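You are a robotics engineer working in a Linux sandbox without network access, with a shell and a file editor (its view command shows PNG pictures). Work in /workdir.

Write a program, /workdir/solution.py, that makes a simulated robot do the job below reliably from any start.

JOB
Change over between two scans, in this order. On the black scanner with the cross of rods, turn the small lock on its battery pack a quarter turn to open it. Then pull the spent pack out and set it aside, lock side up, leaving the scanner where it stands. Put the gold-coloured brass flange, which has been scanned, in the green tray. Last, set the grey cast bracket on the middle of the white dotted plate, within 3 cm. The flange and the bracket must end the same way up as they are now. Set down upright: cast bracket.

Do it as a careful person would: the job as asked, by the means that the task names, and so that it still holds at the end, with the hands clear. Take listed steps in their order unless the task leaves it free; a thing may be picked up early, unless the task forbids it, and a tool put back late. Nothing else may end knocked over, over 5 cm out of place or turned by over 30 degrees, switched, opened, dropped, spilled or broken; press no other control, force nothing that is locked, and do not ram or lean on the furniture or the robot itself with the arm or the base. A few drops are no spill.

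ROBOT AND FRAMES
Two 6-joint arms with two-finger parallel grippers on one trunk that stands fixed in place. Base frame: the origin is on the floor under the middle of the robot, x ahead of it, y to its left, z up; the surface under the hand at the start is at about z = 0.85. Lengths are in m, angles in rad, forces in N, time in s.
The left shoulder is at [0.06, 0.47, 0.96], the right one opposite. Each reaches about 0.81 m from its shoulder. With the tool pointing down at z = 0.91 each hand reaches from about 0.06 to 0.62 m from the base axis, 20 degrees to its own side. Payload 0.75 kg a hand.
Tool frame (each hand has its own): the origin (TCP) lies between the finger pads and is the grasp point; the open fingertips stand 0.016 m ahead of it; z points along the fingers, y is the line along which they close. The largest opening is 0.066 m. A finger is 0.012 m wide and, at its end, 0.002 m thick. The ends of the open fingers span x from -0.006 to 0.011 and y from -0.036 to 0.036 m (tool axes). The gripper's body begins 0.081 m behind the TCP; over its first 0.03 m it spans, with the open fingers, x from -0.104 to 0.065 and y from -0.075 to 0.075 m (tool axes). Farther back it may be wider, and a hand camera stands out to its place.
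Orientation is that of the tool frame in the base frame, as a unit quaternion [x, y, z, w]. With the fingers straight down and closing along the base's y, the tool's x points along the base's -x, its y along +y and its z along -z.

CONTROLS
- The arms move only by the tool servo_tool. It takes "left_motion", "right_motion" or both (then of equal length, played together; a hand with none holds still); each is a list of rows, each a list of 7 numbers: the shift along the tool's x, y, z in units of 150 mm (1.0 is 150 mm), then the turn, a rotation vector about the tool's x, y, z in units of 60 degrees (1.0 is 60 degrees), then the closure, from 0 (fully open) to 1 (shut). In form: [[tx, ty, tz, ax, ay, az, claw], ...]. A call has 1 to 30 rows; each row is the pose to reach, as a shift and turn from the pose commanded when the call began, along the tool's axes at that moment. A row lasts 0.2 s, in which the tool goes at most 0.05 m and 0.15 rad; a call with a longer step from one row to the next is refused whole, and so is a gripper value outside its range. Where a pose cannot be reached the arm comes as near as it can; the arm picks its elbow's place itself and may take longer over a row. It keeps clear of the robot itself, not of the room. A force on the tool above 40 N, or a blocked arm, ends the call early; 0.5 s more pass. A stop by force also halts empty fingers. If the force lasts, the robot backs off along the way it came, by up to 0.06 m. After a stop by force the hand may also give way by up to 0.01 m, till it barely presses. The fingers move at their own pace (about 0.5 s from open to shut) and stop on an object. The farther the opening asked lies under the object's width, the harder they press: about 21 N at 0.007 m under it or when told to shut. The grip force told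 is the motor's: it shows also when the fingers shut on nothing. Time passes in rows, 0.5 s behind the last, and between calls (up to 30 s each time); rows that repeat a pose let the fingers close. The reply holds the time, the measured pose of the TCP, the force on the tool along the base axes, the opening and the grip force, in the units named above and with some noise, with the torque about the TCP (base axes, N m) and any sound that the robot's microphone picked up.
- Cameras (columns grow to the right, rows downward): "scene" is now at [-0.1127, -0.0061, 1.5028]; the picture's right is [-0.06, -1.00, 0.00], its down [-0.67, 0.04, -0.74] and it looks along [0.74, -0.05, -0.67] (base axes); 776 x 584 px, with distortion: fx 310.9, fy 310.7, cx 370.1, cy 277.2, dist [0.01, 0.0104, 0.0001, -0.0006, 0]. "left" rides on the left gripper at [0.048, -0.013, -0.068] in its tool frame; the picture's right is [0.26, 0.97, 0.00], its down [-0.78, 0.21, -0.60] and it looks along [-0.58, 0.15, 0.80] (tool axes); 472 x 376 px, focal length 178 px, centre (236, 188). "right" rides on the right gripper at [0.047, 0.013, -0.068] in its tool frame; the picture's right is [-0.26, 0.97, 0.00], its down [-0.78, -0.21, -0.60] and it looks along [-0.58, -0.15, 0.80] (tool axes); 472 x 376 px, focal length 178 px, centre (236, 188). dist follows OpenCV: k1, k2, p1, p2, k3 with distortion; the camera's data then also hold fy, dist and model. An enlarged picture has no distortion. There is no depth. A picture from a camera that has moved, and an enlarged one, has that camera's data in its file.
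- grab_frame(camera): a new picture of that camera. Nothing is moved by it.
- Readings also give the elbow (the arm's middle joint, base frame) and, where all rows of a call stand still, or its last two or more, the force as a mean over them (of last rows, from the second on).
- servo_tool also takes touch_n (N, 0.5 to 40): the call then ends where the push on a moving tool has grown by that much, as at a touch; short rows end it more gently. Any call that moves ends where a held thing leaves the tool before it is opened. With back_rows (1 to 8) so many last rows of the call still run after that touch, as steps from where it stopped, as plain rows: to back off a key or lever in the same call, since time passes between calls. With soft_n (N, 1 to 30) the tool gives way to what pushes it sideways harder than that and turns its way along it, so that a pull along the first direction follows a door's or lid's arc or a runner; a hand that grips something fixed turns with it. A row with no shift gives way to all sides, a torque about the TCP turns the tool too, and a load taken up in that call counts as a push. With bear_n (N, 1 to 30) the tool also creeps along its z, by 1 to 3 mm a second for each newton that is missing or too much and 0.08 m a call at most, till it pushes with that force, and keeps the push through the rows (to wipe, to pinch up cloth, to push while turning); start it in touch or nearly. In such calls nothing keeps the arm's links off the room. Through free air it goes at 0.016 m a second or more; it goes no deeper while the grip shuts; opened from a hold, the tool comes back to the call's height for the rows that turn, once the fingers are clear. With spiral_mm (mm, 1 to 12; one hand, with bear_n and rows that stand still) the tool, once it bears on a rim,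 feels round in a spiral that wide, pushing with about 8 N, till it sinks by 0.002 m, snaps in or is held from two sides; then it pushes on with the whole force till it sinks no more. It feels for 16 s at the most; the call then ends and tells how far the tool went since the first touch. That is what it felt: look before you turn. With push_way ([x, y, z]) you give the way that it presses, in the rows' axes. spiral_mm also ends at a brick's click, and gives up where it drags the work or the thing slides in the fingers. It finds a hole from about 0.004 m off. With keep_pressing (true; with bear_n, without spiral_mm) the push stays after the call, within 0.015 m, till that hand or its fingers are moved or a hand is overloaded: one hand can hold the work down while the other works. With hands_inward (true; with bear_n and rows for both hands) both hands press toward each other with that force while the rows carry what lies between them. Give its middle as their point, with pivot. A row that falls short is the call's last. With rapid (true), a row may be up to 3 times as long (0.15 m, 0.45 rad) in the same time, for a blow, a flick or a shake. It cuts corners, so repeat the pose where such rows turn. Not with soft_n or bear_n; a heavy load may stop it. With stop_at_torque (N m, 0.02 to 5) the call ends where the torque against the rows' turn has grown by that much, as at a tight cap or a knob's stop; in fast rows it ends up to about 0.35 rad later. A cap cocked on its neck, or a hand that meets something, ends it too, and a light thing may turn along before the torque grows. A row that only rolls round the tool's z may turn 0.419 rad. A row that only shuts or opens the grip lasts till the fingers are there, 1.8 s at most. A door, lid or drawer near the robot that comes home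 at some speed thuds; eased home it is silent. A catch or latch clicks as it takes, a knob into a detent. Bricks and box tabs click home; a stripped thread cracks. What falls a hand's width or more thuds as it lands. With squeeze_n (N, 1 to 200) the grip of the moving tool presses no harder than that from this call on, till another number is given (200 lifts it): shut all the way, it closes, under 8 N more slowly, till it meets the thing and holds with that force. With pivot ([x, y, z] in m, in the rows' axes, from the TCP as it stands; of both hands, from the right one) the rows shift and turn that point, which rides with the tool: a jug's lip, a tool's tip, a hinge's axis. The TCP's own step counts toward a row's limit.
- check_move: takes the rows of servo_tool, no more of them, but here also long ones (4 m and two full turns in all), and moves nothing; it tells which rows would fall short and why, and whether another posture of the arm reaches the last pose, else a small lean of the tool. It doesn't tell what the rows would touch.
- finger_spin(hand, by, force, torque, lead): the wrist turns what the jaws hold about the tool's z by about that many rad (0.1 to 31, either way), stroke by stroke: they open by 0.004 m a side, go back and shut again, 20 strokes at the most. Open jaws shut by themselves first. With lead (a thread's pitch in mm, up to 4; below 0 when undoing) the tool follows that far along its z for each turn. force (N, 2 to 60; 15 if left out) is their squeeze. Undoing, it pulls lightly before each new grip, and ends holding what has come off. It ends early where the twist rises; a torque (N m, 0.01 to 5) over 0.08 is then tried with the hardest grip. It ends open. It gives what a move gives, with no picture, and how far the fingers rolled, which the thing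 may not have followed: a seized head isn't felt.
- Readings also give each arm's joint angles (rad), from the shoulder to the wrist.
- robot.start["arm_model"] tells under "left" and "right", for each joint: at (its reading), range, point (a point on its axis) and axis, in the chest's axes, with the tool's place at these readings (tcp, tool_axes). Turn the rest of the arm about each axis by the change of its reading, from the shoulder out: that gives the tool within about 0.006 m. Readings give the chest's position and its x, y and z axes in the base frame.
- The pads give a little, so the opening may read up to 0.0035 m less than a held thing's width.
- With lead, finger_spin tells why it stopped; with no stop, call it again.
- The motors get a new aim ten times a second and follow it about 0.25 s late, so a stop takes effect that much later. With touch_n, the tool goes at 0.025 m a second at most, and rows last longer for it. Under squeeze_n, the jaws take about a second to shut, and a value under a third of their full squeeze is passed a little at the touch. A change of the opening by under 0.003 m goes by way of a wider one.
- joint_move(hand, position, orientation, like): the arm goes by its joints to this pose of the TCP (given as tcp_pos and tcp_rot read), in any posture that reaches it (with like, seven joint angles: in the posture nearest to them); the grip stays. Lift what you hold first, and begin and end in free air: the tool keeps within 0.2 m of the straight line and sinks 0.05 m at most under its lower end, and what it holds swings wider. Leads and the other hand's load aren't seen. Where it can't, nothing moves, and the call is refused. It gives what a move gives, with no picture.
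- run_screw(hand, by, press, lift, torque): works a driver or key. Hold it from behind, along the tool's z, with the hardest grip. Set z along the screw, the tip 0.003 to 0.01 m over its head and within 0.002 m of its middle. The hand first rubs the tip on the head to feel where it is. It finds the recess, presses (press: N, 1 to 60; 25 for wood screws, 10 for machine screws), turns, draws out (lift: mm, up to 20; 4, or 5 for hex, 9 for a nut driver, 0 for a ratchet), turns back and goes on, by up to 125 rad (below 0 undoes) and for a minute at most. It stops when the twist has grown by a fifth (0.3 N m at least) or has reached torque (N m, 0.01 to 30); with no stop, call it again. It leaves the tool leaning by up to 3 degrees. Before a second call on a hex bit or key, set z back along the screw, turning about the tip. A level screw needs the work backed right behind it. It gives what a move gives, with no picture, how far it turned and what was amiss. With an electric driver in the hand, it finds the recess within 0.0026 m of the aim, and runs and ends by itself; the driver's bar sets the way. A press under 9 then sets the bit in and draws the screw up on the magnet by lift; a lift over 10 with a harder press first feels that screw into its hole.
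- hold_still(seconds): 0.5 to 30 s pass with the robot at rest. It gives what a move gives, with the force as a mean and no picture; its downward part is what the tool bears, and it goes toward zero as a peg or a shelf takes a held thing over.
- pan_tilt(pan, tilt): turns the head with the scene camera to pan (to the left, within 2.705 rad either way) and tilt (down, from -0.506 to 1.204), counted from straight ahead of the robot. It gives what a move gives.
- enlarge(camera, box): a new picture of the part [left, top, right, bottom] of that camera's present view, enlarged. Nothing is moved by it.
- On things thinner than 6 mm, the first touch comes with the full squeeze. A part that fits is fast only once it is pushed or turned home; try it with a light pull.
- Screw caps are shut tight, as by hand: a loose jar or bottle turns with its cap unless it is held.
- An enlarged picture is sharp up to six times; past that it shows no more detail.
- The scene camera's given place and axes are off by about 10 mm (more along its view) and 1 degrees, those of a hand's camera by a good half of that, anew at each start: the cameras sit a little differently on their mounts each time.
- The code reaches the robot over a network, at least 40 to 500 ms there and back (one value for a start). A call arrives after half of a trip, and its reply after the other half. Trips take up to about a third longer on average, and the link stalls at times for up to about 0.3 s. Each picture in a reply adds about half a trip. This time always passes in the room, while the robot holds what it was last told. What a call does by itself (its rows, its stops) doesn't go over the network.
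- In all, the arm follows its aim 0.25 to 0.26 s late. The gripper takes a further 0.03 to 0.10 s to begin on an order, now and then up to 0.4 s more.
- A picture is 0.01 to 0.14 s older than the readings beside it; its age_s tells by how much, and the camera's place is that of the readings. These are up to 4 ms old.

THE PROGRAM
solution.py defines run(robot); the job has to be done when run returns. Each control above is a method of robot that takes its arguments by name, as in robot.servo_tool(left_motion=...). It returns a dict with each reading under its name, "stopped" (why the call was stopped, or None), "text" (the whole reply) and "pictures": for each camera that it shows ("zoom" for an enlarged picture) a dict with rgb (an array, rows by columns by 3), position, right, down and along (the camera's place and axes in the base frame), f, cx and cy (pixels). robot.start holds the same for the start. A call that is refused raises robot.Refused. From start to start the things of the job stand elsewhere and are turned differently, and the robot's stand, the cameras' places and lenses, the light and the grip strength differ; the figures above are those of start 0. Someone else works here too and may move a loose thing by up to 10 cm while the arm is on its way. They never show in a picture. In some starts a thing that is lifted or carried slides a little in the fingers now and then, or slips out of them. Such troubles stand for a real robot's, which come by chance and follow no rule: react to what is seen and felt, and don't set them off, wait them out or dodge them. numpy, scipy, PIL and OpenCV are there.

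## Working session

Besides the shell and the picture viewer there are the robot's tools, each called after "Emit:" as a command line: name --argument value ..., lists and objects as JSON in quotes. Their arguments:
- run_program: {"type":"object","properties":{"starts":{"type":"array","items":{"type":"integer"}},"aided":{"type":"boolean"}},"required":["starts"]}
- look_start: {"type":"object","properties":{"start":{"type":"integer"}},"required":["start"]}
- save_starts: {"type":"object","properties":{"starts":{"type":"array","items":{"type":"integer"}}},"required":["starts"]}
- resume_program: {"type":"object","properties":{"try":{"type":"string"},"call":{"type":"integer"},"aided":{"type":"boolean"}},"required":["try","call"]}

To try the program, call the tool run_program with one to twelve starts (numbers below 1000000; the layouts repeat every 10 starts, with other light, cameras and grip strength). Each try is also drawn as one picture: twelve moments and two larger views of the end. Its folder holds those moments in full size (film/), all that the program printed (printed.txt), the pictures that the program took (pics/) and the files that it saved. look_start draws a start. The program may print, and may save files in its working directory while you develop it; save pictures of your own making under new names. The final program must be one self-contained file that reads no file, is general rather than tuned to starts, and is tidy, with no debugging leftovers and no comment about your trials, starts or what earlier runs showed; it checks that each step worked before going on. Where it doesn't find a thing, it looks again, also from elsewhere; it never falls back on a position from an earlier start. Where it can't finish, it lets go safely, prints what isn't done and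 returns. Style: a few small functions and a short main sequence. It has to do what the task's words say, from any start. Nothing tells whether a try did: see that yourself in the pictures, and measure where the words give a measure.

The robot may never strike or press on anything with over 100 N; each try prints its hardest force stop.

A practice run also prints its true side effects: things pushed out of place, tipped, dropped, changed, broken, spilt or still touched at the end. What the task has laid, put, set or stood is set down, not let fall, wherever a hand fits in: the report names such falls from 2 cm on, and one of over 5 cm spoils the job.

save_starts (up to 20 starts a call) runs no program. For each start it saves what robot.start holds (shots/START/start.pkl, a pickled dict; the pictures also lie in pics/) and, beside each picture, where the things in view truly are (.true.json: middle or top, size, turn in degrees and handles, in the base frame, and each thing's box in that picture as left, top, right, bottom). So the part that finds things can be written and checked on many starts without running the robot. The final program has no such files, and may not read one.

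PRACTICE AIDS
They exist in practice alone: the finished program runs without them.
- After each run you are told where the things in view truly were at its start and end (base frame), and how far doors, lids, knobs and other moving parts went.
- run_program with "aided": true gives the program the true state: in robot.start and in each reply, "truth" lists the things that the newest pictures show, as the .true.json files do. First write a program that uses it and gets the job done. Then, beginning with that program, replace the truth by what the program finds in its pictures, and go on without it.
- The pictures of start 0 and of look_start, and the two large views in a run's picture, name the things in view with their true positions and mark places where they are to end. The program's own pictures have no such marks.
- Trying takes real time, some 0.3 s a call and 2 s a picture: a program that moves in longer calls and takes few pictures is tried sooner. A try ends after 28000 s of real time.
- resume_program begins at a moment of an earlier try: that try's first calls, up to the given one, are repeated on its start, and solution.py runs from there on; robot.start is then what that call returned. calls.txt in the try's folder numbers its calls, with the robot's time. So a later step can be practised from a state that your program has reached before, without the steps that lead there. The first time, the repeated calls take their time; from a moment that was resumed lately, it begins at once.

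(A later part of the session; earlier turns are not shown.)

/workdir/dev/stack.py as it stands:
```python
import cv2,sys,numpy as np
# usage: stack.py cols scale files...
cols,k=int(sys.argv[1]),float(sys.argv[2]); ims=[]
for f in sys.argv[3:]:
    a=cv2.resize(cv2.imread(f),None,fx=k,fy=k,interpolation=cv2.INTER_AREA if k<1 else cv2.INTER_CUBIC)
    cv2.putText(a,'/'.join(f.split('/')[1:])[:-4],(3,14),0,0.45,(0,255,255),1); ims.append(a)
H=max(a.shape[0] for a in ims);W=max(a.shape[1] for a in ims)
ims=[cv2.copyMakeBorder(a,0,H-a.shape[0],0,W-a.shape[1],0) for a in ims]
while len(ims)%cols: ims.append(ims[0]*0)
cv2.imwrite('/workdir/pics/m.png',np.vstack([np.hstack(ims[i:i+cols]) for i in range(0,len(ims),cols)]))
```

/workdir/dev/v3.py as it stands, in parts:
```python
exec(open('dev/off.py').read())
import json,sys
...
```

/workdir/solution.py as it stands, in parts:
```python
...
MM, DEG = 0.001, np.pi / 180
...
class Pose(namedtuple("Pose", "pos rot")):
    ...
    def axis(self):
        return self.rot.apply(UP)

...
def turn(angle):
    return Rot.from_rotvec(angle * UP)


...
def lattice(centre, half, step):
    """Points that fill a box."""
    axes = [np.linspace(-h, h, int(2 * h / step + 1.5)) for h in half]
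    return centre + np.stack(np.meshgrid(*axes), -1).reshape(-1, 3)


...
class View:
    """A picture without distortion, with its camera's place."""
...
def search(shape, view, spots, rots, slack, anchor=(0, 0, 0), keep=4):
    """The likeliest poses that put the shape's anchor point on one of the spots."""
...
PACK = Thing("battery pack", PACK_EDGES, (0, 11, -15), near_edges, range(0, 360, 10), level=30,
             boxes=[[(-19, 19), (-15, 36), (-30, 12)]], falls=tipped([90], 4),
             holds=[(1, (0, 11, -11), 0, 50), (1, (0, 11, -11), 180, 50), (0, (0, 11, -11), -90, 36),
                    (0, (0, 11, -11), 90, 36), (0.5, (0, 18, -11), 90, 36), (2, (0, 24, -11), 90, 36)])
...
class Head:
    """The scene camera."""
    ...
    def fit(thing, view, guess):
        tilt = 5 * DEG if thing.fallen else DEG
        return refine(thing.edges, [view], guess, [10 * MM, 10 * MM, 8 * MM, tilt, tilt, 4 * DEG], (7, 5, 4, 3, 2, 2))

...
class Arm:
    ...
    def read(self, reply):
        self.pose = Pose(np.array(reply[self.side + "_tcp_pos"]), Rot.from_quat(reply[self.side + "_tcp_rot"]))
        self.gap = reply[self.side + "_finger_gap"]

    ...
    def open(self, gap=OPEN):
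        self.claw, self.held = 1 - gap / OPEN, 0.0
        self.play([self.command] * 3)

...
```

Emit:
run_program --starts '[315,320,323,325,327,331,332,334,336,338,339]'

```text
start 315: the program ran to its end; ended at 347 s after 175 calls; force stops 0; side effects: none; picture: runs/049_start315/film.png
truly, at the start (base frame, m): scanner battery lock middle [0.617, 0.201, 0.992], turned to 0.0 degrees (shut 0.0, open 90.0); laser scanner middle [0.656, 0.209, 0.939], turned 102.0 degrees; brass flange middle [0.54, -0.19, 0.886], turned 0.0 degrees; pass tray top [0.375, 0.005, 0.854], turned -107.0 degrees; cast bracket middle [0.333, -0.206, 0.882], turned 116.0 degrees; calibration plate middle [0.54, -0.19, 0.858], turned 0.0 degrees; upright monitor middle [0.54, 0.561, 1.185], turned 0.0 degrees; parts tray middle [0.375, 0.005, 0.872], turned -107.0 degrees
truly, at the end (base frame, m): scanner battery lock middle [0.507, 0.171, 0.885], turned to 90.0 degrees (shut 0.0, open 90.0); laser scanner middle [0.655, 0.209, 0.939], turned 102.0 degrees; brass flange middle [0.37, -0.015, 0.874], turned 37.0 degrees; pass tray top [0.375, 0.006, 0.854], turned -107.0 degrees; cast bracket middle [0.548, -0.197, 0.898], turned 27.0 degrees; calibration plate middle [0.54, -0.19, 0.858], turned 0.0 degrees
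truly, parts that move: scanner battery lock turns from 0 (shut) to 90 (open) degrees: 0 at the start, 0 to 90 on the way, 90 at the end; scan button slides from 0 (shut) to 3 (open) mm: -0 at the start, -0 to -0 on the way, -0 at the end; clear button slides from 0 (shut) to 3 (open) mm: -0 at the start, -0 to -0 on the way, -0 at the end
The change-over is done.

start 320: the program ran to its end; ended at 354 s after 173 calls; force stops 0; side effects: none; picture: runs/049_start320/film.png
truly, at the start (base frame, m): scanner battery lock middle [0.692, 0.276, 0.992], turned to 0.0 degrees (shut 0.0, open 90.0); laser scanner middle [0.652, 0.279, 0.939], turned -94.0 degrees; brass flange middle [0.54, -0.09, 0.886], turned 0.0 degrees; pass tray top [0.395, 0.114, 0.854], turned 167.0 degrees; cast bracket middle [0.376, -0.219, 0.882], turned 174.0 degrees; calibration plate middle [0.54, -0.09, 0.858], turned 0.0 degrees; parts tray middle [0.395, 0.114, 0.872], turned 167.0 degrees; battery pack middle [0.703, 0.275, 0.971], turned -94.0 degrees
truly, at the end (base frame, m): scanner battery lock middle [0.528, 0.319, 0.885], turned to 90.0 degrees (shut 0.0, open 90.0); laser scanner middle [0.653, 0.276, 0.939], turned -92.0 degrees; brass flange middle [0.422, 0.095, 0.874], turned 76.0 degrees; pass tray top [0.395, 0.114, 0.854], turned 167.0 degrees; cast bracket middle [0.544, -0.082, 0.898], turned 40.0 degrees; calibration plate middle [0.54, -0.09, 0.858], turned 0.0 degrees; parts tray middle [0.395, 0.114, 0.872], turned 167.0 degrees
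truly, parts that move: scanner battery lock turns from 0 (shut) to 90 (open) degrees: 0 at the start, 0 to 90 on the way, 90 at the end; clear button slides from 0 (shut) to 3 (open) mm: -0 at the start, -0 to -0 on the way, -0 at the end; print button slides from 0 (shut) to 3 (open) mm: -0 at the start, -0 to -0 on the way, -0 at the end; mode dial turns from -55 (shut) to 55 (open) degrees: -55 at the start, -55 to -55 on the way, -55 at the end; light button slides from 0 (shut) to 3 (open) mm: -0 at the start, -0 to -0 on the way, -0 at the end; scan button slides from 0 (shut) to 3 (open) mm: -0 at the start, -0 to -0 on the way, -0 at the end; cell top drawer slides from 0 (shut) to 400 (open) mm: 0 at the start, 0 to 0 on the way, 0 at the end
The change-over is done.

start 323: the simulator could not run this start; take another

start 325: the program ran to its end; ended at 374 s after 174 calls; force stops 0; side effects: none; picture: runs/049_start325/film.png
truly, at the start (base frame, m): scanner battery lock middle [0.617, 0.201, 0.992], turned to 0.0 degrees (shut 0.0, open 90.0); laser scanner middle [0.656, 0.209, 0.939], turned 102.0 degrees; brass flange middle [0.54, -0.19, 0.886], turned 0.0 degrees; pass tray top [0.375, 0.005, 0.854], turned -107.0 degrees; cast bracket middle [0.333, -0.206, 0.882], turned 116.0 degrees; calibration plate middle [0.54, -0.19, 0.858], turned 0.0 degrees; upright monitor middle [0.54, 0.561, 1.185], turned 0.0 degrees; parts tray middle [0.375, 0.005, 0.872], turned -107.0 degrees
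truly, at the end (base frame, m): scanner battery lock middle [0.507, 0.172, 0.885], turned to 90.0 degrees (shut 0.0, open 90.0); laser scanner middle [0.655, 0.209, 0.939], turned 102.0 degrees; brass flange middle [0.372, -0.002, 0.874], turned 40.0 degrees; pass tray top [0.375, 0.005, 0.854], turned -107.0 degrees; cast bracket middle [0.543, -0.186, 0.898], turned 28.0 degrees; calibration plate middle [0.54, -0.19, 0.858], turned 0.0 degrees
truly, parts that move: scanner battery lock turns from 0 (shut) to 90 (open) degrees: 0 at the start, 0 to 90 on the way, 90 at the end; scan button slides from 0 (shut) to 3 (open) mm: -0 at the start, -0 to -0 on the way, -0 at the end; clear button slides from 0 (shut) to 3 (open) mm: -0 at the start, -0 to -0 on the way, -0 at the end
The change-over is done.

start 327: the program ran to its end; ended at 316 s after 160 calls; force stops 0; side effects: none; picture: runs/049_start327/film.png
truly, at the start (base frame, m): scanner battery lock middle [0.712, 0.226, 0.992], turned to 0.0 degrees (shut 0.0, open 90.0); laser scanner middle [0.752, 0.229, 0.939], turned 95.0 degrees; brass flange middle [0.54, -0.29, 0.886], turned 0.0 degrees; pass tray top [0.525, -0.045, 0.854], turned -34.0 degrees; cast bracket middle [0.339, -0.253, 0.882], turned 84.0 degrees; calibration plate middle [0.54, -0.29, 0.858], turned 0.0 degrees; upright monitor middle [0.54, 0.461, 1.185], turned 0.0 degrees; parts tray middle [0.525, -0.045, 0.872], turned -34.0 degrees
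truly, at the end (base frame, m): scanner battery lock middle [0.645, 0.125, 0.885], turned to 90.0 degrees (shut 0.0, open 90.0); laser scanner middle [0.751, 0.229, 0.939], turned 94.0 degrees; brass flange middle [0.52, -0.05, 0.874], turned 42.0 degrees; pass tray top [0.526, -0.044, 0.854], turned -34.0 degrees; cast bracket middle [0.545, -0.284, 0.898], turned 19.0 degrees; calibration plate middle [0.54, -0.29, 0.858], turned 0.0 degrees; upright monitor middle [0.54, 0.461, 1.185], turned 0.0 degrees
truly, parts that move: scanner battery lock turns from 0 (shut) to 90 (open) degrees: 0 at the start, 0 to 90 on the way, 90 at the end
The change-over is done.

start 331: the program ran to its end; ended at 372 s after 159 calls; force stops 0; side effects: none; picture: runs/049_start331/film.png
truly, at the start (base frame, m): scanner battery lock middle [0.604, 0.372, 0.992], turned to 0.0 degrees (shut 0.0, open 90.0); laser scanner middle [0.6, 0.332, 0.939], turned -6.0 degrees; brass flange middle [0.54, -0.09, 0.886], turned 0.0 degrees; pass tray top [0.383, 0.128, 0.854], turned 9.0 degrees; cast bracket middle [0.33, -0.141, 0.882], turned -63.0 degrees; calibration plate middle [0.54, -0.09, 0.858], turned 0.0 degrees; upright monitor middle [0.54, 0.661, 1.185], turned 0.0 degrees; scan button middle [0.622, -0.6, 0.904], slid to -0.0 (shut 0.0, open 0.003); clear button middle [0.622, -0.645, 0.904], slid to -0.0 (shut 0.0, open 0.003)
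truly, at the end (base frame, m): scanner battery lock middle [0.485, 0.371, 0.885], turned to 90.0 degrees (shut 0.0, open 90.0); laser scanner middle [0.6, 0.333, 0.939], turned -4.0 degrees; brass flange middle [0.36, 0.118, 0.874], turned 20.0 degrees; pass tray top [0.383, 0.128, 0.854], turned 9.0 degrees; cast bracket middle [0.545, -0.087, 0.898], turned 38.0 degrees; calibration plate middle [0.54, -0.09, 0.858], turned 0.0 degrees; parts tray middle [0.383, 0.128, 0.872], turned 9.0 degrees; battery pack middle [0.488, 0.382, 0.865], turned -15.0 degrees
truly, parts that move: scanner battery lock turns from 0 (shut) to 90 (open) degrees: 0 at the start, 0 to 90 on the way, 90 at the end; scan button slides from 0 (shut) to 3 (open) mm: -0 at the start, -0 to -0 on the way, -0 at the end; clear button slides from 0 (shut) to 3 (open) mm: -0 at the start, -0 to -0 on the way, -0 at the end; mode dial turns from -55 (shut) to 55 (open) degrees: -55 at the start, -55 to -55 on the way, -55 at the end; print button slides from 0 (shut) to 3 (open) mm: -0 at the start, -0 to -0 on the way, -0 at the end; light button slides from 0 (shut) to 3 (open) mm: -0 at the start, -0 to -0 on the way, -0 at the end; cell top drawer slides from 0 (shut) to 400 (open) mm: 0 at the start, 0 to 0 on the way, 0 at the end
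The change-over is done.

start 332: the program ran to its end; ended at 336 s after 185 calls; force stops 0; side effects: none; picture: runs/049_start332/film.png
truly, at the start (base frame, m): scanner battery lock middle [0.614, 0.343, 0.992], turned to 0.0 degrees (shut 0.0, open 90.0); laser scanner middle [0.653, 0.334, 0.939], turned 78.0 degrees; brass flange middle [0.54, -0.19, 0.886], turned 0.0 degrees; pass tray top [0.418, 0.056, 0.854], turned 5.0 degrees; cast bracket middle [0.365, -0.224, 0.882], turned 61.0 degrees; calibration plate middle [0.54, -0.19, 0.858], turned 0.0 degrees; upright monitor middle [0.54, 0.561, 1.185], turned 0.0 degrees; parts tray middle [0.418, 0.056, 0.872], turned 5.0 degrees
truly, at the end (base frame, m): scanner battery lock middle [0.523, 0.266, 0.885], turned to 62.1 degrees (shut 0.0, open 90.0); laser scanner middle [0.636, 0.352, 0.939], turned 106.0 degrees; brass flange middle [0.392, 0.06, 0.874], turned 14.0 degrees; pass tray top [0.418, 0.056, 0.854], turned 5.0 degrees; cast bracket middle [0.546, -0.191, 0.898], turned 33.0 degrees; calibration plate middle [0.54, -0.19, 0.858], turned 0.0 degrees; upright monitor middle [0.54, 0.561, 1.185], turned 0.0 degrees
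truly, parts that move: scanner battery lock turns from 0 (shut) to 90 (open) degrees: 0 at the start, 0 to 90 on the way, 62.1 at the end; scan button slides from 0 (shut) to 3 (open) mm: -0 at the start, -0 to -0 on the way, -0 at the end; clear button slides from 0 (shut) to 3 (open) mm: -0 at the start, -0 to -0 on the way, -0 at the end; cell top drawer slides from 0 (shut) to 400 (open) mm: 0 at the start, 0 to 0 on the way, 0 at the end
The change-over is done.

start 334: the program ran to its end; ended at 313 s after 158 calls; force stops 0; side effects: none; picture: runs/049_start334/film.png
truly, at the start (base frame, m): scanner battery lock middle [0.589, 0.229, 0.992], turned to 0.0 degrees (shut 0.0, open 90.0); laser scanner middle [0.611, 0.196, 0.939], turned 33.0 degrees; brass flange middle [0.54, -0.19, 0.886], turned 0.0 degrees; pass tray top [0.366, -0.058, 0.854], turned -97.0 degrees; cast bracket middle [0.356, -0.239, 0.882], turned -91.0 degrees; calibration plate middle [0.54, -0.19, 0.858], turned 0.0 degrees; parts tray middle [0.366, -0.058, 0.872], turned -97.0 degrees; upright monitor middle [0.54, 0.561, 1.185], turned 0.0 degrees
truly, at the end (base frame, m): scanner battery lock middle [0.486, 0.171, 0.885], turned to 90.0 degrees (shut 0.0, open 90.0); laser scanner middle [0.612, 0.198, 0.939], turned 36.0 degrees; brass flange middle [0.375, -0.055, 0.874], turned 35.0 degrees; pass tray top [0.366, -0.058, 0.854], turned -97.0 degrees; cast bracket middle [0.544, -0.185, 0.898], turned 28.0 degrees; calibration plate middle [0.54, -0.19, 0.858], turned 0.0 degrees; upright monitor middle [0.54, 0.561, 1.185], turned 0.0 degrees
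truly, parts that move: scanner battery lock turns from 0 (shut) to 90 (open) degrees: 0 at the start, 0 to 90 on the way, 90 at the end; scan button slides from 0 (shut) to 3 (open) mm: -0 at the start, -0 to -0 on the way, -0 at the end; clear button slides from 0 (shut) to 3 (open) mm: -0 at the start, -0 to -0 on the way, -0 at the end; cell top drawer slides from 0 (shut) to 400 (open) mm: 0 at the start, 0 to 0 on the way, 0 at the end
The change-over is done.

start 336: the program ran to its end; ended at 397 s after 214 calls; force stops 0; side effects: none; picture: runs/049_start336/film.png
truly, at the start (base frame, m): scanner battery lock middle [0.669, 0.354, 0.992], turned to 0.0 degrees (shut 0.0, open 90.0); laser scanner middle [0.709, 0.354, 0.939], turned 90.0 degrees; brass flange middle [0.59, -0.14, 0.886], turned 0.0 degrees; pass tray top [0.622, 0.075, 0.854], turned 143.0 degrees; cast bracket middle [0.448, -0.246, 0.882], turned 148.0 degrees; calibration plate middle [0.59, -0.14, 0.858], turned 0.0 degrees; upright monitor middle [0.59, 0.611, 1.185], turned 0.0 degrees
truly, at the end (base frame, m): scanner battery lock middle [0.562, 0.306, 0.885], turned to 90.0 degrees (shut 0.0, open 90.0); laser scanner middle [0.706, 0.355, 0.939], turned 89.0 degrees; brass flange middle [0.599, 0.09, 0.874], turned 24.0 degrees; pass tray top [0.622, 0.075, 0.854], turned 143.0 degrees; cast bracket middle [0.601, -0.141, 0.898], turned 39.0 degrees; calibration plate middle [0.59, -0.14, 0.858], turned 0.0 degrees
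truly, parts that move: scanner battery lock turns from 0 (shut) to 90 (open) degrees: 0 at the start, 0 to 90 on the way, 90 at the end; scan button slides from 0 (shut) to 3 (open) mm: -0 at the start, -0 to -0 on the way, -0 at the end; clear button slides from 0 (shut) to 3 (open) mm: -0 at the start, -0 to -0 on the way, -0 at the end; cell top drawer slides from 0 (shut) to 400 (open) mm: 0 at the start, 0 to 0 on the way, 0 at the end
The change-over is done.

start 338: the program ran to its end; ended at 294 s after 168 calls; force stops 0; side effects: none; picture: runs/049_start338/film.png
truly, at the start (base frame, m): scanner battery lock middle [0.576, 0.33, 0.992], turned to 0.0 degrees (shut 0.0, open 90.0); laser scanner middle [0.603, 0.3, 0.939], turned 43.0 degrees; brass flange middle [0.54, -0.19, 0.886], turned 0.0 degrees; pass tray top [0.564, 0.017, 0.854], turned -116.0 degrees; cast bracket middle [0.33, -0.32, 0.882], turned 12.0 degrees; calibration plate middle [0.54, -0.19, 0.858], turned 0.0 degrees; upright monitor middle [0.538, 0.561, 1.185], turned -2.0 degrees; parts tray middle [0.564, 0.017, 0.872], turned -116.0 degrees
truly, at the end (base frame, m): scanner battery lock middle [0.464, 0.292, 0.885], turned to 90.0 degrees (shut 0.0, open 90.0); laser scanner middle [0.605, 0.303, 0.939], turned 46.0 degrees; brass flange middle [0.558, -0.016, 0.874], turned -15.0 degrees; pass tray top [0.564, 0.017, 0.854], turned -116.0 degrees; cast bracket middle [0.552, -0.191, 0.898], turned 34.0 degrees; calibration plate middle [0.54, -0.19, 0.858], turned 0.0 degrees; battery pack middle [0.453, 0.296, 0.865], turned 68.0 degrees
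truly, parts that move: scanner battery lock turns from 0 (shut) to 90 (open) degrees: 0 at the start, 0 to 90 on the way, 90 at the end; clear button slides from 0 (shut) to 3 (open) mm: -0 at the start, -0 to -0 on the way, -0 at the end; scan button slides from 0 (shut) to 3 (open) mm: -0 at the start, -0 to -0 on the way, -0 at the end; cell top drawer slides from 0 (shut) to 400 (open) mm: 0 at the start, 0 to 0 on the way, 0 at the end
The change-over is done.

start 339: the program ran to its end; ended at 308 s after 162 calls; force stops 0; side effects: none; picture: runs/049_start339/film.png
truly, at the start (base frame, m): scanner battery lock middle [0.622, 0.292, 0.992], turned to 0.0 degrees (shut 0.0, open 90.0); laser scanner middle [0.661, 0.284, 0.939], turned 79.0 degrees; brass flange middle [0.54, -0.09, 0.886], turned 0.0 degrees; pass tray top [0.414, 0.144, 0.854], turned 41.0 degrees; cast bracket middle [0.425, -0.195, 0.882], turned -2.0 degrees; calibration plate middle [0.54, -0.09, 0.858], turned 0.0 degrees; upright monitor middle [0.54, 0.661, 1.185], turned 0.0 degrees; parts tray middle [0.414, 0.144, 0.872], turned 41.0 degrees
truly, at the end (base frame, m): scanner battery lock middle [0.503, 0.322, 0.885], turned to 90.0 degrees (shut 0.0, open 90.0); laser scanner middle [0.66, 0.284, 0.939], turned 79.0 degrees; brass flange middle [0.392, 0.103, 0.874], turned 65.0 degrees; pass tray top [0.414, 0.144, 0.854], turned 40.0 degrees; cast bracket middle [0.543, -0.089, 0.898], turned 40.0 degrees; calibration plate middle [0.54, -0.09, 0.858], turned 0.0 degrees; parts tray middle [0.414, 0.144, 0.872], turned 40.0 degrees; battery pack middle [0.493, 0.318, 0.865], turned 111.0 degrees
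truly, parts that move: scanner battery lock turns from 0 (shut) to 90 (open) degrees: 0 at the start, 0 to 90 on the way, 90 at the end; scan button slides from 0 (shut) to 3 (open) mm: -0 at the start, -0 to -0 on the way, -0 at the end; clear button slides from 0 (shut) to 3 (open) mm: -0 at the start, -0 to -0 on the way, -0 at the end; print button slides from 0 (shut) to 3 (open) mm: -0 at the start, -0 to -0 on the way, -0 at the end; mode dial turns from -55 (shut) to 55 (open) degrees: -55 at the start, -55 to -55 on the way, -55 at the end; light button slides from 0 (shut) to 3 (open) mm: -0 at the start, -0 to -0 on the way, -0 at the end; cell top drawer slides from 0 (shut) to 400 (open) mm: 0 at the start, 0 to 0 on the way, 0 at the end
The change-over is done.
```

```bash
cd /workdir; sed -n '1,115p' runs/049_start332/calls.txt | awk '{printf "%s:%s:%s  ", $1,$2,substr($4,1,4)}'; echo; ls runs/049_start332/pics | grep png | tr '\n' ' '
```

```text
1:5.0:serv  2:9.4:serv  3:12.2:serv  4:12.4:grab  5:12.7:enla  6:19.4:serv  7:25.4:serv  8:28.3:serv  9:28.4:grab  10:28.7:enla  11:31.6:serv  12:34.5:serv  13:35.6:pan_  14:36.7:hold  15:36.8:grab  16:37.0:enla  17:39.0:enla  18:40.2:enla  19:47.3:serv  20:52.3:serv  21:52.5:enla  22:52.7:grab  23:52.9:enla  24:55.7:serv  25:57.1:serv  26:57.2:grab  27:57.4:enla  28:57.8:grab  29:57.9:enla  30:59.4:serv  31:61.0:serv  32:62.9:serv  33:64.1:serv  34:65.5:serv  35:66.7:serv  36:68.2:serv  37:74.8:serv  38:76.2:serv  39:78.4:serv  40:80.3:serv  41:82.7:serv  42:82.8:grab  43:83.0:enla  44:83.4:grab  45:83.5:enla  46:90.4:serv  47:97.0:serv  48:100.8:serv  49:100.9:enla  50:103.1:enla  51:104.7:enla  52:104.9:enla  53:109.0:enla  54:113.3:enla  55:113.6:enla  56:113.8:enla  57:114.0:enla  58:114.3:enla  59:114.8:enla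  60:115.0:enla  61:122.7:enla  62:128.8:enla  63:129.1:enla  64:129.4:enla  65:129.6:enla  66:138.4:serv  67:143.5:serv  68:143.6:enla  69:143.8:grab  70:144.0:enla  71:148.7:serv  72:150.1:serv  73:151.4:serv  74:151.5:grab  75:151.7:enla  76:153.3:serv  77:154.5:serv  78:155.9:serv  79:157.9:serv  80:159.6:serv  81:163.1:serv  82:165.5:serv  83:169.8:serv  84:171.0:serv  85:171.1:enla  86:171.3:enla  87:171.5:enla  88:171.8:enla  89:172.0:enla  90:172.4:enla  91:174.0:enla  92:175.8:enla  93:185.0:serv  94:191.2:serv  95:191.3:enla  96:191.6:grab  97:191.8:enla  98:197.2:serv  99:198.7:serv  100:199.9:serv  101:200.1:grab  102:200.2:enla  103:201.7:serv  104:202.9:serv  105:204.4:serv  106:205.9:serv  107:207.7:serv  108:209.1:serv  109:214.9:serv  110:217.9:serv  111:219.0:serv  112:221.0:serv  113:222.4:serv  114:223.6:serv  115:225.9:serv  
000_left.png 000_right.png 000_scene.png 006_left.png 007_zoom.png 013_right.png 014_zoom.png 021_scene.png 022_zoom.png 023_zoom.png 024_zoom.png 029_zoom.png 030_left.png 031_zoom.png 034_left.png 035_zoom.png 037_left.png 038_zoom.png 055_left.png 056_zoom.png 057_left.png 058_zoom.png 064_zoom.png 065_zoom.png 067_zoom.png 068_zoom.png 069_zoom.png 071_zoom.png 072_zoom.png 073_zoom.png 074_zoom.png 075_zoom.png 076_zoom.png 078_zoom.png 079_zoom.png 081_zoom.png 082_zoom.png 083_zoom.png 085_zoom.png 089_zoom.png 090_left.png 091_zoom.png 096_left.png 097_zoom.png 109_zoom.png 110_zoom.png 111_zoom.png 112_zoom.png 113_zoom.png 114_zoom.png 115_zoom.png 116_zoom.png 120_zoom.png 121_left.png 122_zoom.png 127_left.png 128_zoom.png 145_left.png 146_zoom.png 149_zoom.png 150_zoom.png 152_zoom.png 153_right.png 154_zoom.png 157_right.png 158_zoom.png 168_zoom.png 169_zoom.png 176_right.png 177_zoom.png 181_zoom.png 182_zoom.png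 183_zoom.png 185_zoom.png 186_right.png 187_zoom.png 190_right.png 191_zoom.png 201_zoom.png 202_zoom.png 203_zoom.png 204_zoom.png 205_zoom.png 213_right.png 214_zoom.png 219_zoom.png 220_zoom.png 
```

View /workdir/runs/049_start332/film.png

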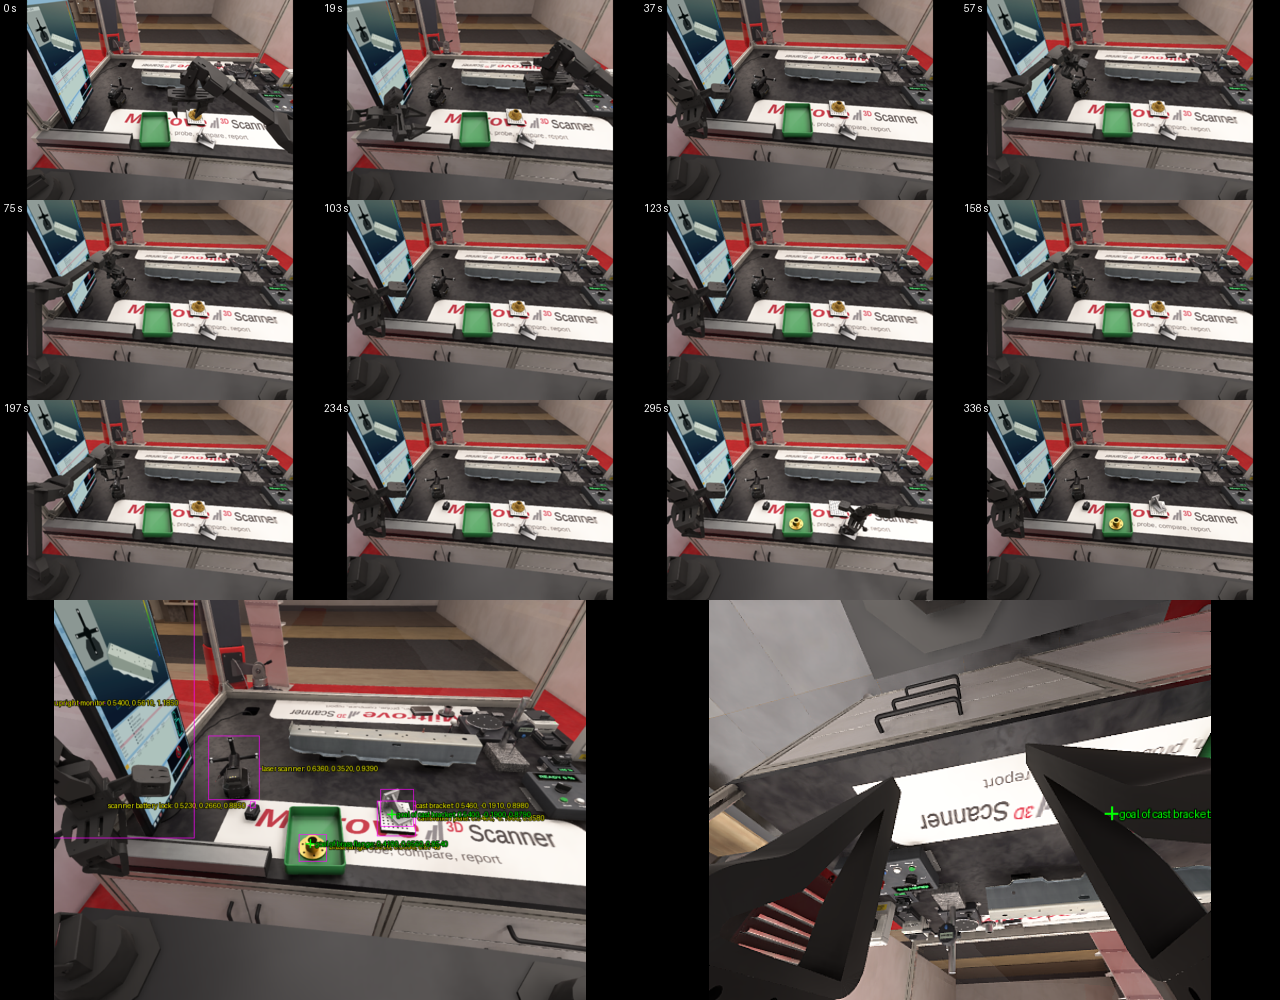

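```bash
cd /workdir && P=runs/049_start332/pics; python3 dev/stack.py 4 0.72 $P/058_zoom.png $P/089_zoom.png $P/091_zoom.png $P/097_zoom.png $P/109_zoom.png $P/114_zoom.png $P/116_zoom.png $P/120_zoom.png $P/122_zoom.png $P/128_zoom.png $P/146_zoom.png $P/096_left.png
```

```text
(no output)
```

View /workdir/pics/m.png

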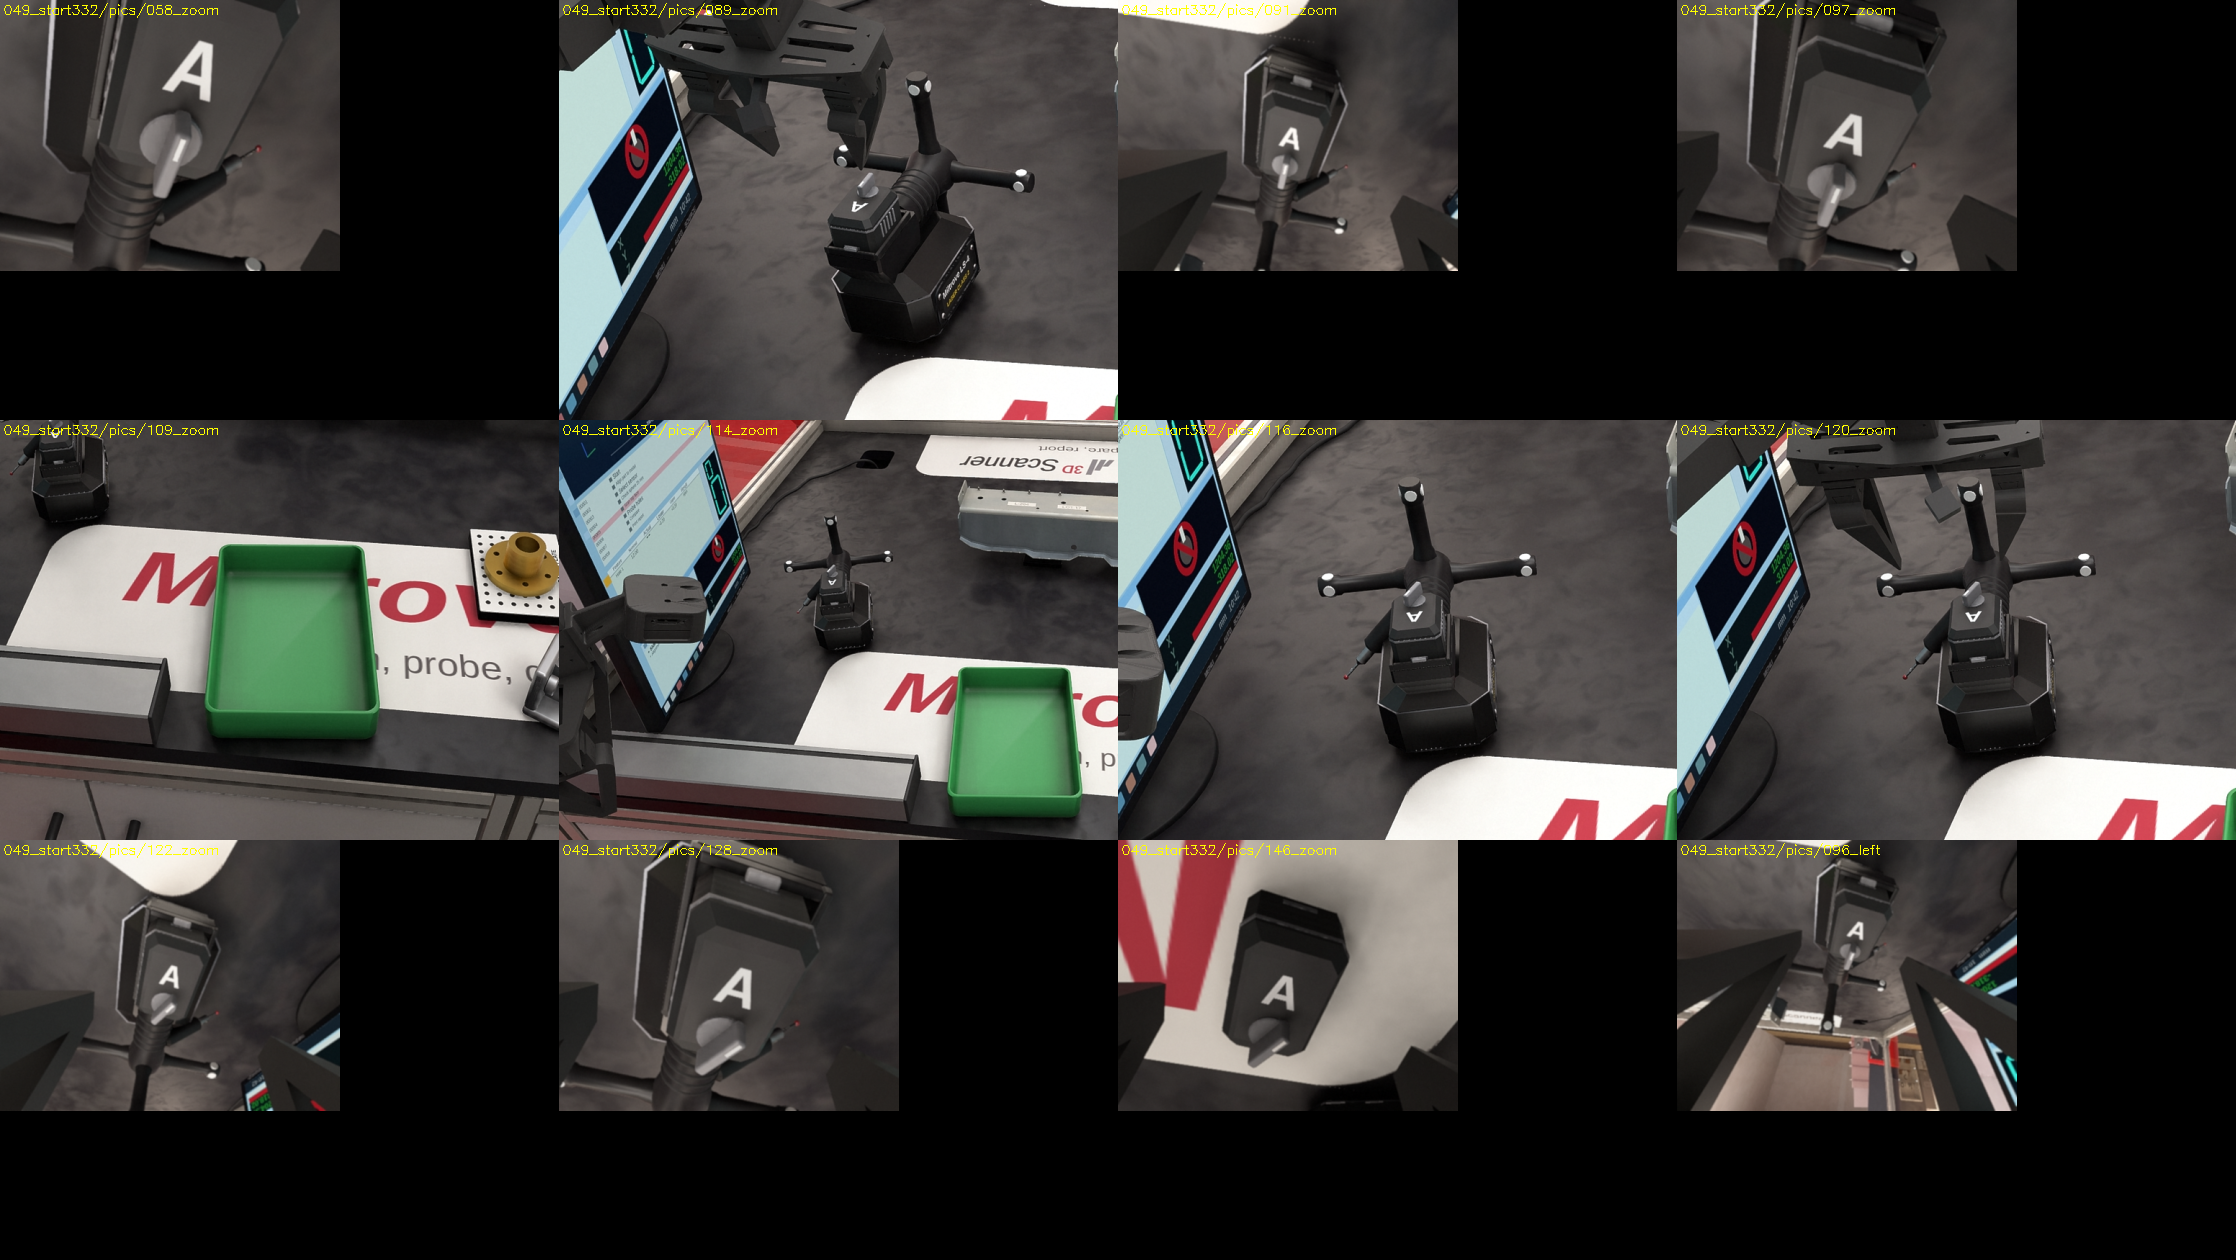

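```bash
cd /workdir && cat > dev/peek.py <<'E'
import numpy as np
from PIL import Image
def run(robot):
    s=robot.start
    print(s.get('stopped'), {k:s[k] for k in s if k.startswith('left') and 'joint' not in k and 'elbow' not in k})
    print([l for l in s['text'].split('\n') if not l.startswith(('left','right','chest','head'))])
    a=robot.enlarge(camera='scene',box=[190,160,330,290])['pictures']['zoom']['rgb']; Image.fromarray(a).save('peek_scene.png')
    a=robot.grab_frame(camera='left')['pictures']['left']['rgb']; Image.fromarray(a).save('peek_left.png')
E
cp dev/peek.py solution.py
```

```text
(no output)
```

Emit:
resume_program --try "049_start332" --call 79

```text
start 332: the program ran to its end; ended at 159 s after 2 calls; force stops 0; side effects: scanner/cap is still touched; picture: runs/050_start332/film.png
truly, at the start (base frame, m): scanner battery lock middle [0.614, 0.343, 0.992], turned to 0.0 degrees (shut 0.0, open 90.0); laser scanner middle [0.653, 0.334, 0.939], turned 78.0 degrees; brass flange middle [0.54, -0.19, 0.886], turned 0.0 degrees; pass tray top [0.418, 0.056, 0.854], turned 5.0 degrees; cast bracket middle [0.365, -0.224, 0.882], turned 61.0 degrees; calibration plate middle [0.54, -0.19, 0.858], turned 0.0 degrees; upright monitor middle [0.54, 0.561, 1.185], turned 0.0 degrees; parts tray middle [0.418, 0.056, 0.872], turned 5.0 degrees
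truly, at the end (base frame, m): scanner battery lock middle [0.612, 0.344, 1.009], turned to 90.0 degrees (shut 0.0, open 90.0); laser scanner middle [0.652, 0.338, 0.939], turned 82.0 degrees; brass flange middle [0.54, -0.19, 0.886], turned 0.0 degrees; pass tray top [0.418, 0.056, 0.854], turned 5.0 degrees; cast bracket middle [0.365, -0.224, 0.882], turned 61.0 degrees; calibration plate middle [0.54, -0.19, 0.858], turned 0.0 degrees; battery pack middle [0.601, 0.345, 0.989], turned 82.0 degrees; upright monitor middle [0.54, 0.561, 1.185], turned 0.0 degrees; parts tray middle [0.418, 0.056, 0.872], turned 5.0 degrees
truly, parts that move: scanner battery lock turns from 0 (shut) to 90 (open) degrees: 0 at the start, 0 to 90 on the way, 90 at the end; scan button slides from 0 (shut) to 3 (open) mm: -0 at the start, -0 to -0 on the way, -0 at the end; clear button slides from 0 (shut) to 3 (open) mm: -0 at the start, -0 to -0 on the way, -0 at the end
None {'left_tcp_pos': [0.602, 0.3457, 1.0009], 'left_tcp_rot': [0.063, 0.986, -0.006, 0.152], 'left_wrist_force': [-9.3, 2.1, -8.0], 'left_ft_torque': [-0.1, -0.43, 0.04], 'left_finger_gap': 0.0352, 'left_gripper_force': 31.7}
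['t: 157.9', 'heard: pop']
```

Emit:
resume_program --try "049_start332" --call 80

```text
start 332: the program ran to its end; ended at 160 s after 2 calls; force stops 0; side effects: pack a lock is still touched; picture: runs/051_start332/film.png
truly, at the start (base frame, m): scanner battery lock middle [0.614, 0.343, 0.992], turned to 0.0 degrees (shut 0.0, open 90.0); laser scanner middle [0.653, 0.334, 0.939], turned 78.0 degrees; brass flange middle [0.54, -0.19, 0.886], turned 0.0 degrees; pass tray top [0.418, 0.056, 0.854], turned 5.0 degrees; cast bracket middle [0.365, -0.224, 0.882], turned 61.0 degrees; calibration plate middle [0.54, -0.19, 0.858], turned 0.0 degrees; upright monitor middle [0.54, 0.561, 1.185], turned 0.0 degrees; parts tray middle [0.418, 0.056, 0.872], turned 5.0 degrees
truly, at the end (base frame, m): scanner battery lock middle [0.613, 0.343, 0.992], turned to 90.0 degrees (shut 0.0, open 90.0); laser scanner middle [0.652, 0.338, 0.94], turned 82.0 degrees; brass flange middle [0.54, -0.19, 0.886], turned 0.0 degrees; pass tray top [0.418, 0.056, 0.854], turned 5.0 degrees; cast bracket middle [0.365, -0.224, 0.882], turned 61.0 degrees; calibration plate middle [0.54, -0.19, 0.858], turned 0.0 degrees; battery pack middle [0.602, 0.345, 0.972], turned 82.0 degrees; upright monitor middle [0.54, 0.561, 1.185], turned 0.0 degrees; parts tray middle [0.418, 0.056, 0.872], turned 5.0 degrees
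truly, parts that move: scanner battery lock turns from 0 (shut) to 90 (open) degrees: 0 at the start, 0 to 90 on the way, 90 at the end
None {'left_tcp_pos': [0.6021, 0.3455, 1.0113], 'left_tcp_rot': [0.063, 0.986, -0.007, 0.153], 'left_wrist_force': [-13.2, 3.4, -9.0], 'left_ft_torque': [-0.13, -0.42, 0.03], 'left_finger_gap': 0.0364, 'left_gripper_force': 0.1}
['t: 159.6']
```

Emit:
resume_program --try "049_start332" --call 81

```text
start 332: the program ran to its end; ended at 164 s after 2 calls; force stops 0; side effects: none; picture: runs/052_start332/film.png
truly, at the start (base frame, m): scanner battery lock middle [0.614, 0.343, 0.992], turned to 0.0 degrees (shut 0.0, open 90.0); laser scanner middle [0.653, 0.334, 0.939], turned 78.0 degrees; brass flange middle [0.54, -0.19, 0.886], turned 0.0 degrees; pass tray top [0.418, 0.056, 0.854], turned 5.0 degrees; cast bracket middle [0.365, -0.224, 0.882], turned 61.0 degrees; calibration plate middle [0.54, -0.19, 0.858], turned 0.0 degrees; upright monitor middle [0.54, 0.561, 1.185], turned 0.0 degrees; parts tray middle [0.418, 0.056, 0.872], turned 5.0 degrees
truly, at the end (base frame, m): laser scanner middle [0.637, 0.352, 0.939], turned 106.0 degrees; brass flange middle [0.54, -0.19, 0.886], turned 0.0 degrees; pass tray top [0.418, 0.056, 0.854], turned 5.0 degrees; cast bracket middle [0.365, -0.224, 0.882], turned 61.0 degrees; calibration plate middle [0.54, -0.19, 0.858], turned 0.0 degrees; battery pack middle [0.588, 0.338, 0.971], turned 106.0 degrees; upright monitor middle [0.54, 0.561, 1.185], turned 0.0 degrees; parts tray middle [0.418, 0.056, 0.872], turned 5.0 degrees
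truly, parts that move: scanner battery lock turns from 0 (shut) to 90 (open) degrees: 0 at the start, 0 to 90 on the way, 62.1 at the end
stopped in row 15 (left hand): the held thing left the tool; the commanded pose is now the measured one {'left_tcp_pos': [0.519, 0.3091, 1.0119], 'left_tcp_rot': [0.164, 0.974, -0.02, 0.155], 'left_wrist_force': [-16.4, 5.4, -6.7], 'left_ft_torque': [-0.25, -0.36, 0.0], 'left_finger_gap': 0.0, 'left_gripper_force': 23.7}
['t: 163.1', 'heard: snap', 'stopped in row 15 (left hand): the held thing left the tool; the commanded pose is now the measured one']
```

```bash
cd /workdir && cp dev/final_048.py solution.py && cat > dev/v4.py <<'E'
exec(open('dev/off.py').read())
import json,sys
from PIL import Image
def load(f):
    d=json.load(open(f.replace('.png','.json'))); d['rgb']=np.array(Image.open(f).convert('RGB')); return View(d)
# seated pack vs empty seat, head pictures
for run,(x,y,a) in (('049_start332',(.6,.341,106)),):
  for n in ('089','115','116','120'):
    v=load(f'runs/{run}/pics/{n}_zoom.png')
    best=(0,None)
    for yaw in (82,106):
        gs=search(PACK.edges,v,lattice(np.array([x,y,.972]),(.04,.04,0),.002),[turn(yaw*DEG)],3,PACK.anchor)
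        for g in gs:
            r=Head.fit(PACK,v,g)
            if r[0]>best[0]: best=r
    print(n,round(v.f),round(best[0],2),best[1].pos/MM,best[1].yaw/DEG,np.arccos(best[1].axis[2])/DEG)
E
python3 dev/v4.py; grep -h "head battery pack" runs/04[4-7]*/log.txt | awk '{gsub(/\[|\]/," "); if ($7>960) print $4}' | sort -n | tr '\n' ' '
```

```text
089 1692 0.71 [618.  329.3 989.8] 80.8942334688247 1.2628871709555787
115 851 0.65 [603.9 327.6 988.7] 105.04167903323535 0.7530840920108189
116 1704 0.67 [604.3 328.2 988.8] 105.94410079295622 1.0463057184930287
120 1704 0.67 [604.5 328.3 988.6] 105.92242182068688 1.0921447707013463
0.18 0.19 0.2 0.21 0.22 0.25 0.25 0.27 0.27 0.31 0.33 0.33 0.33 0.35 0.36 0.37 0.37 0.38 0.39 
```

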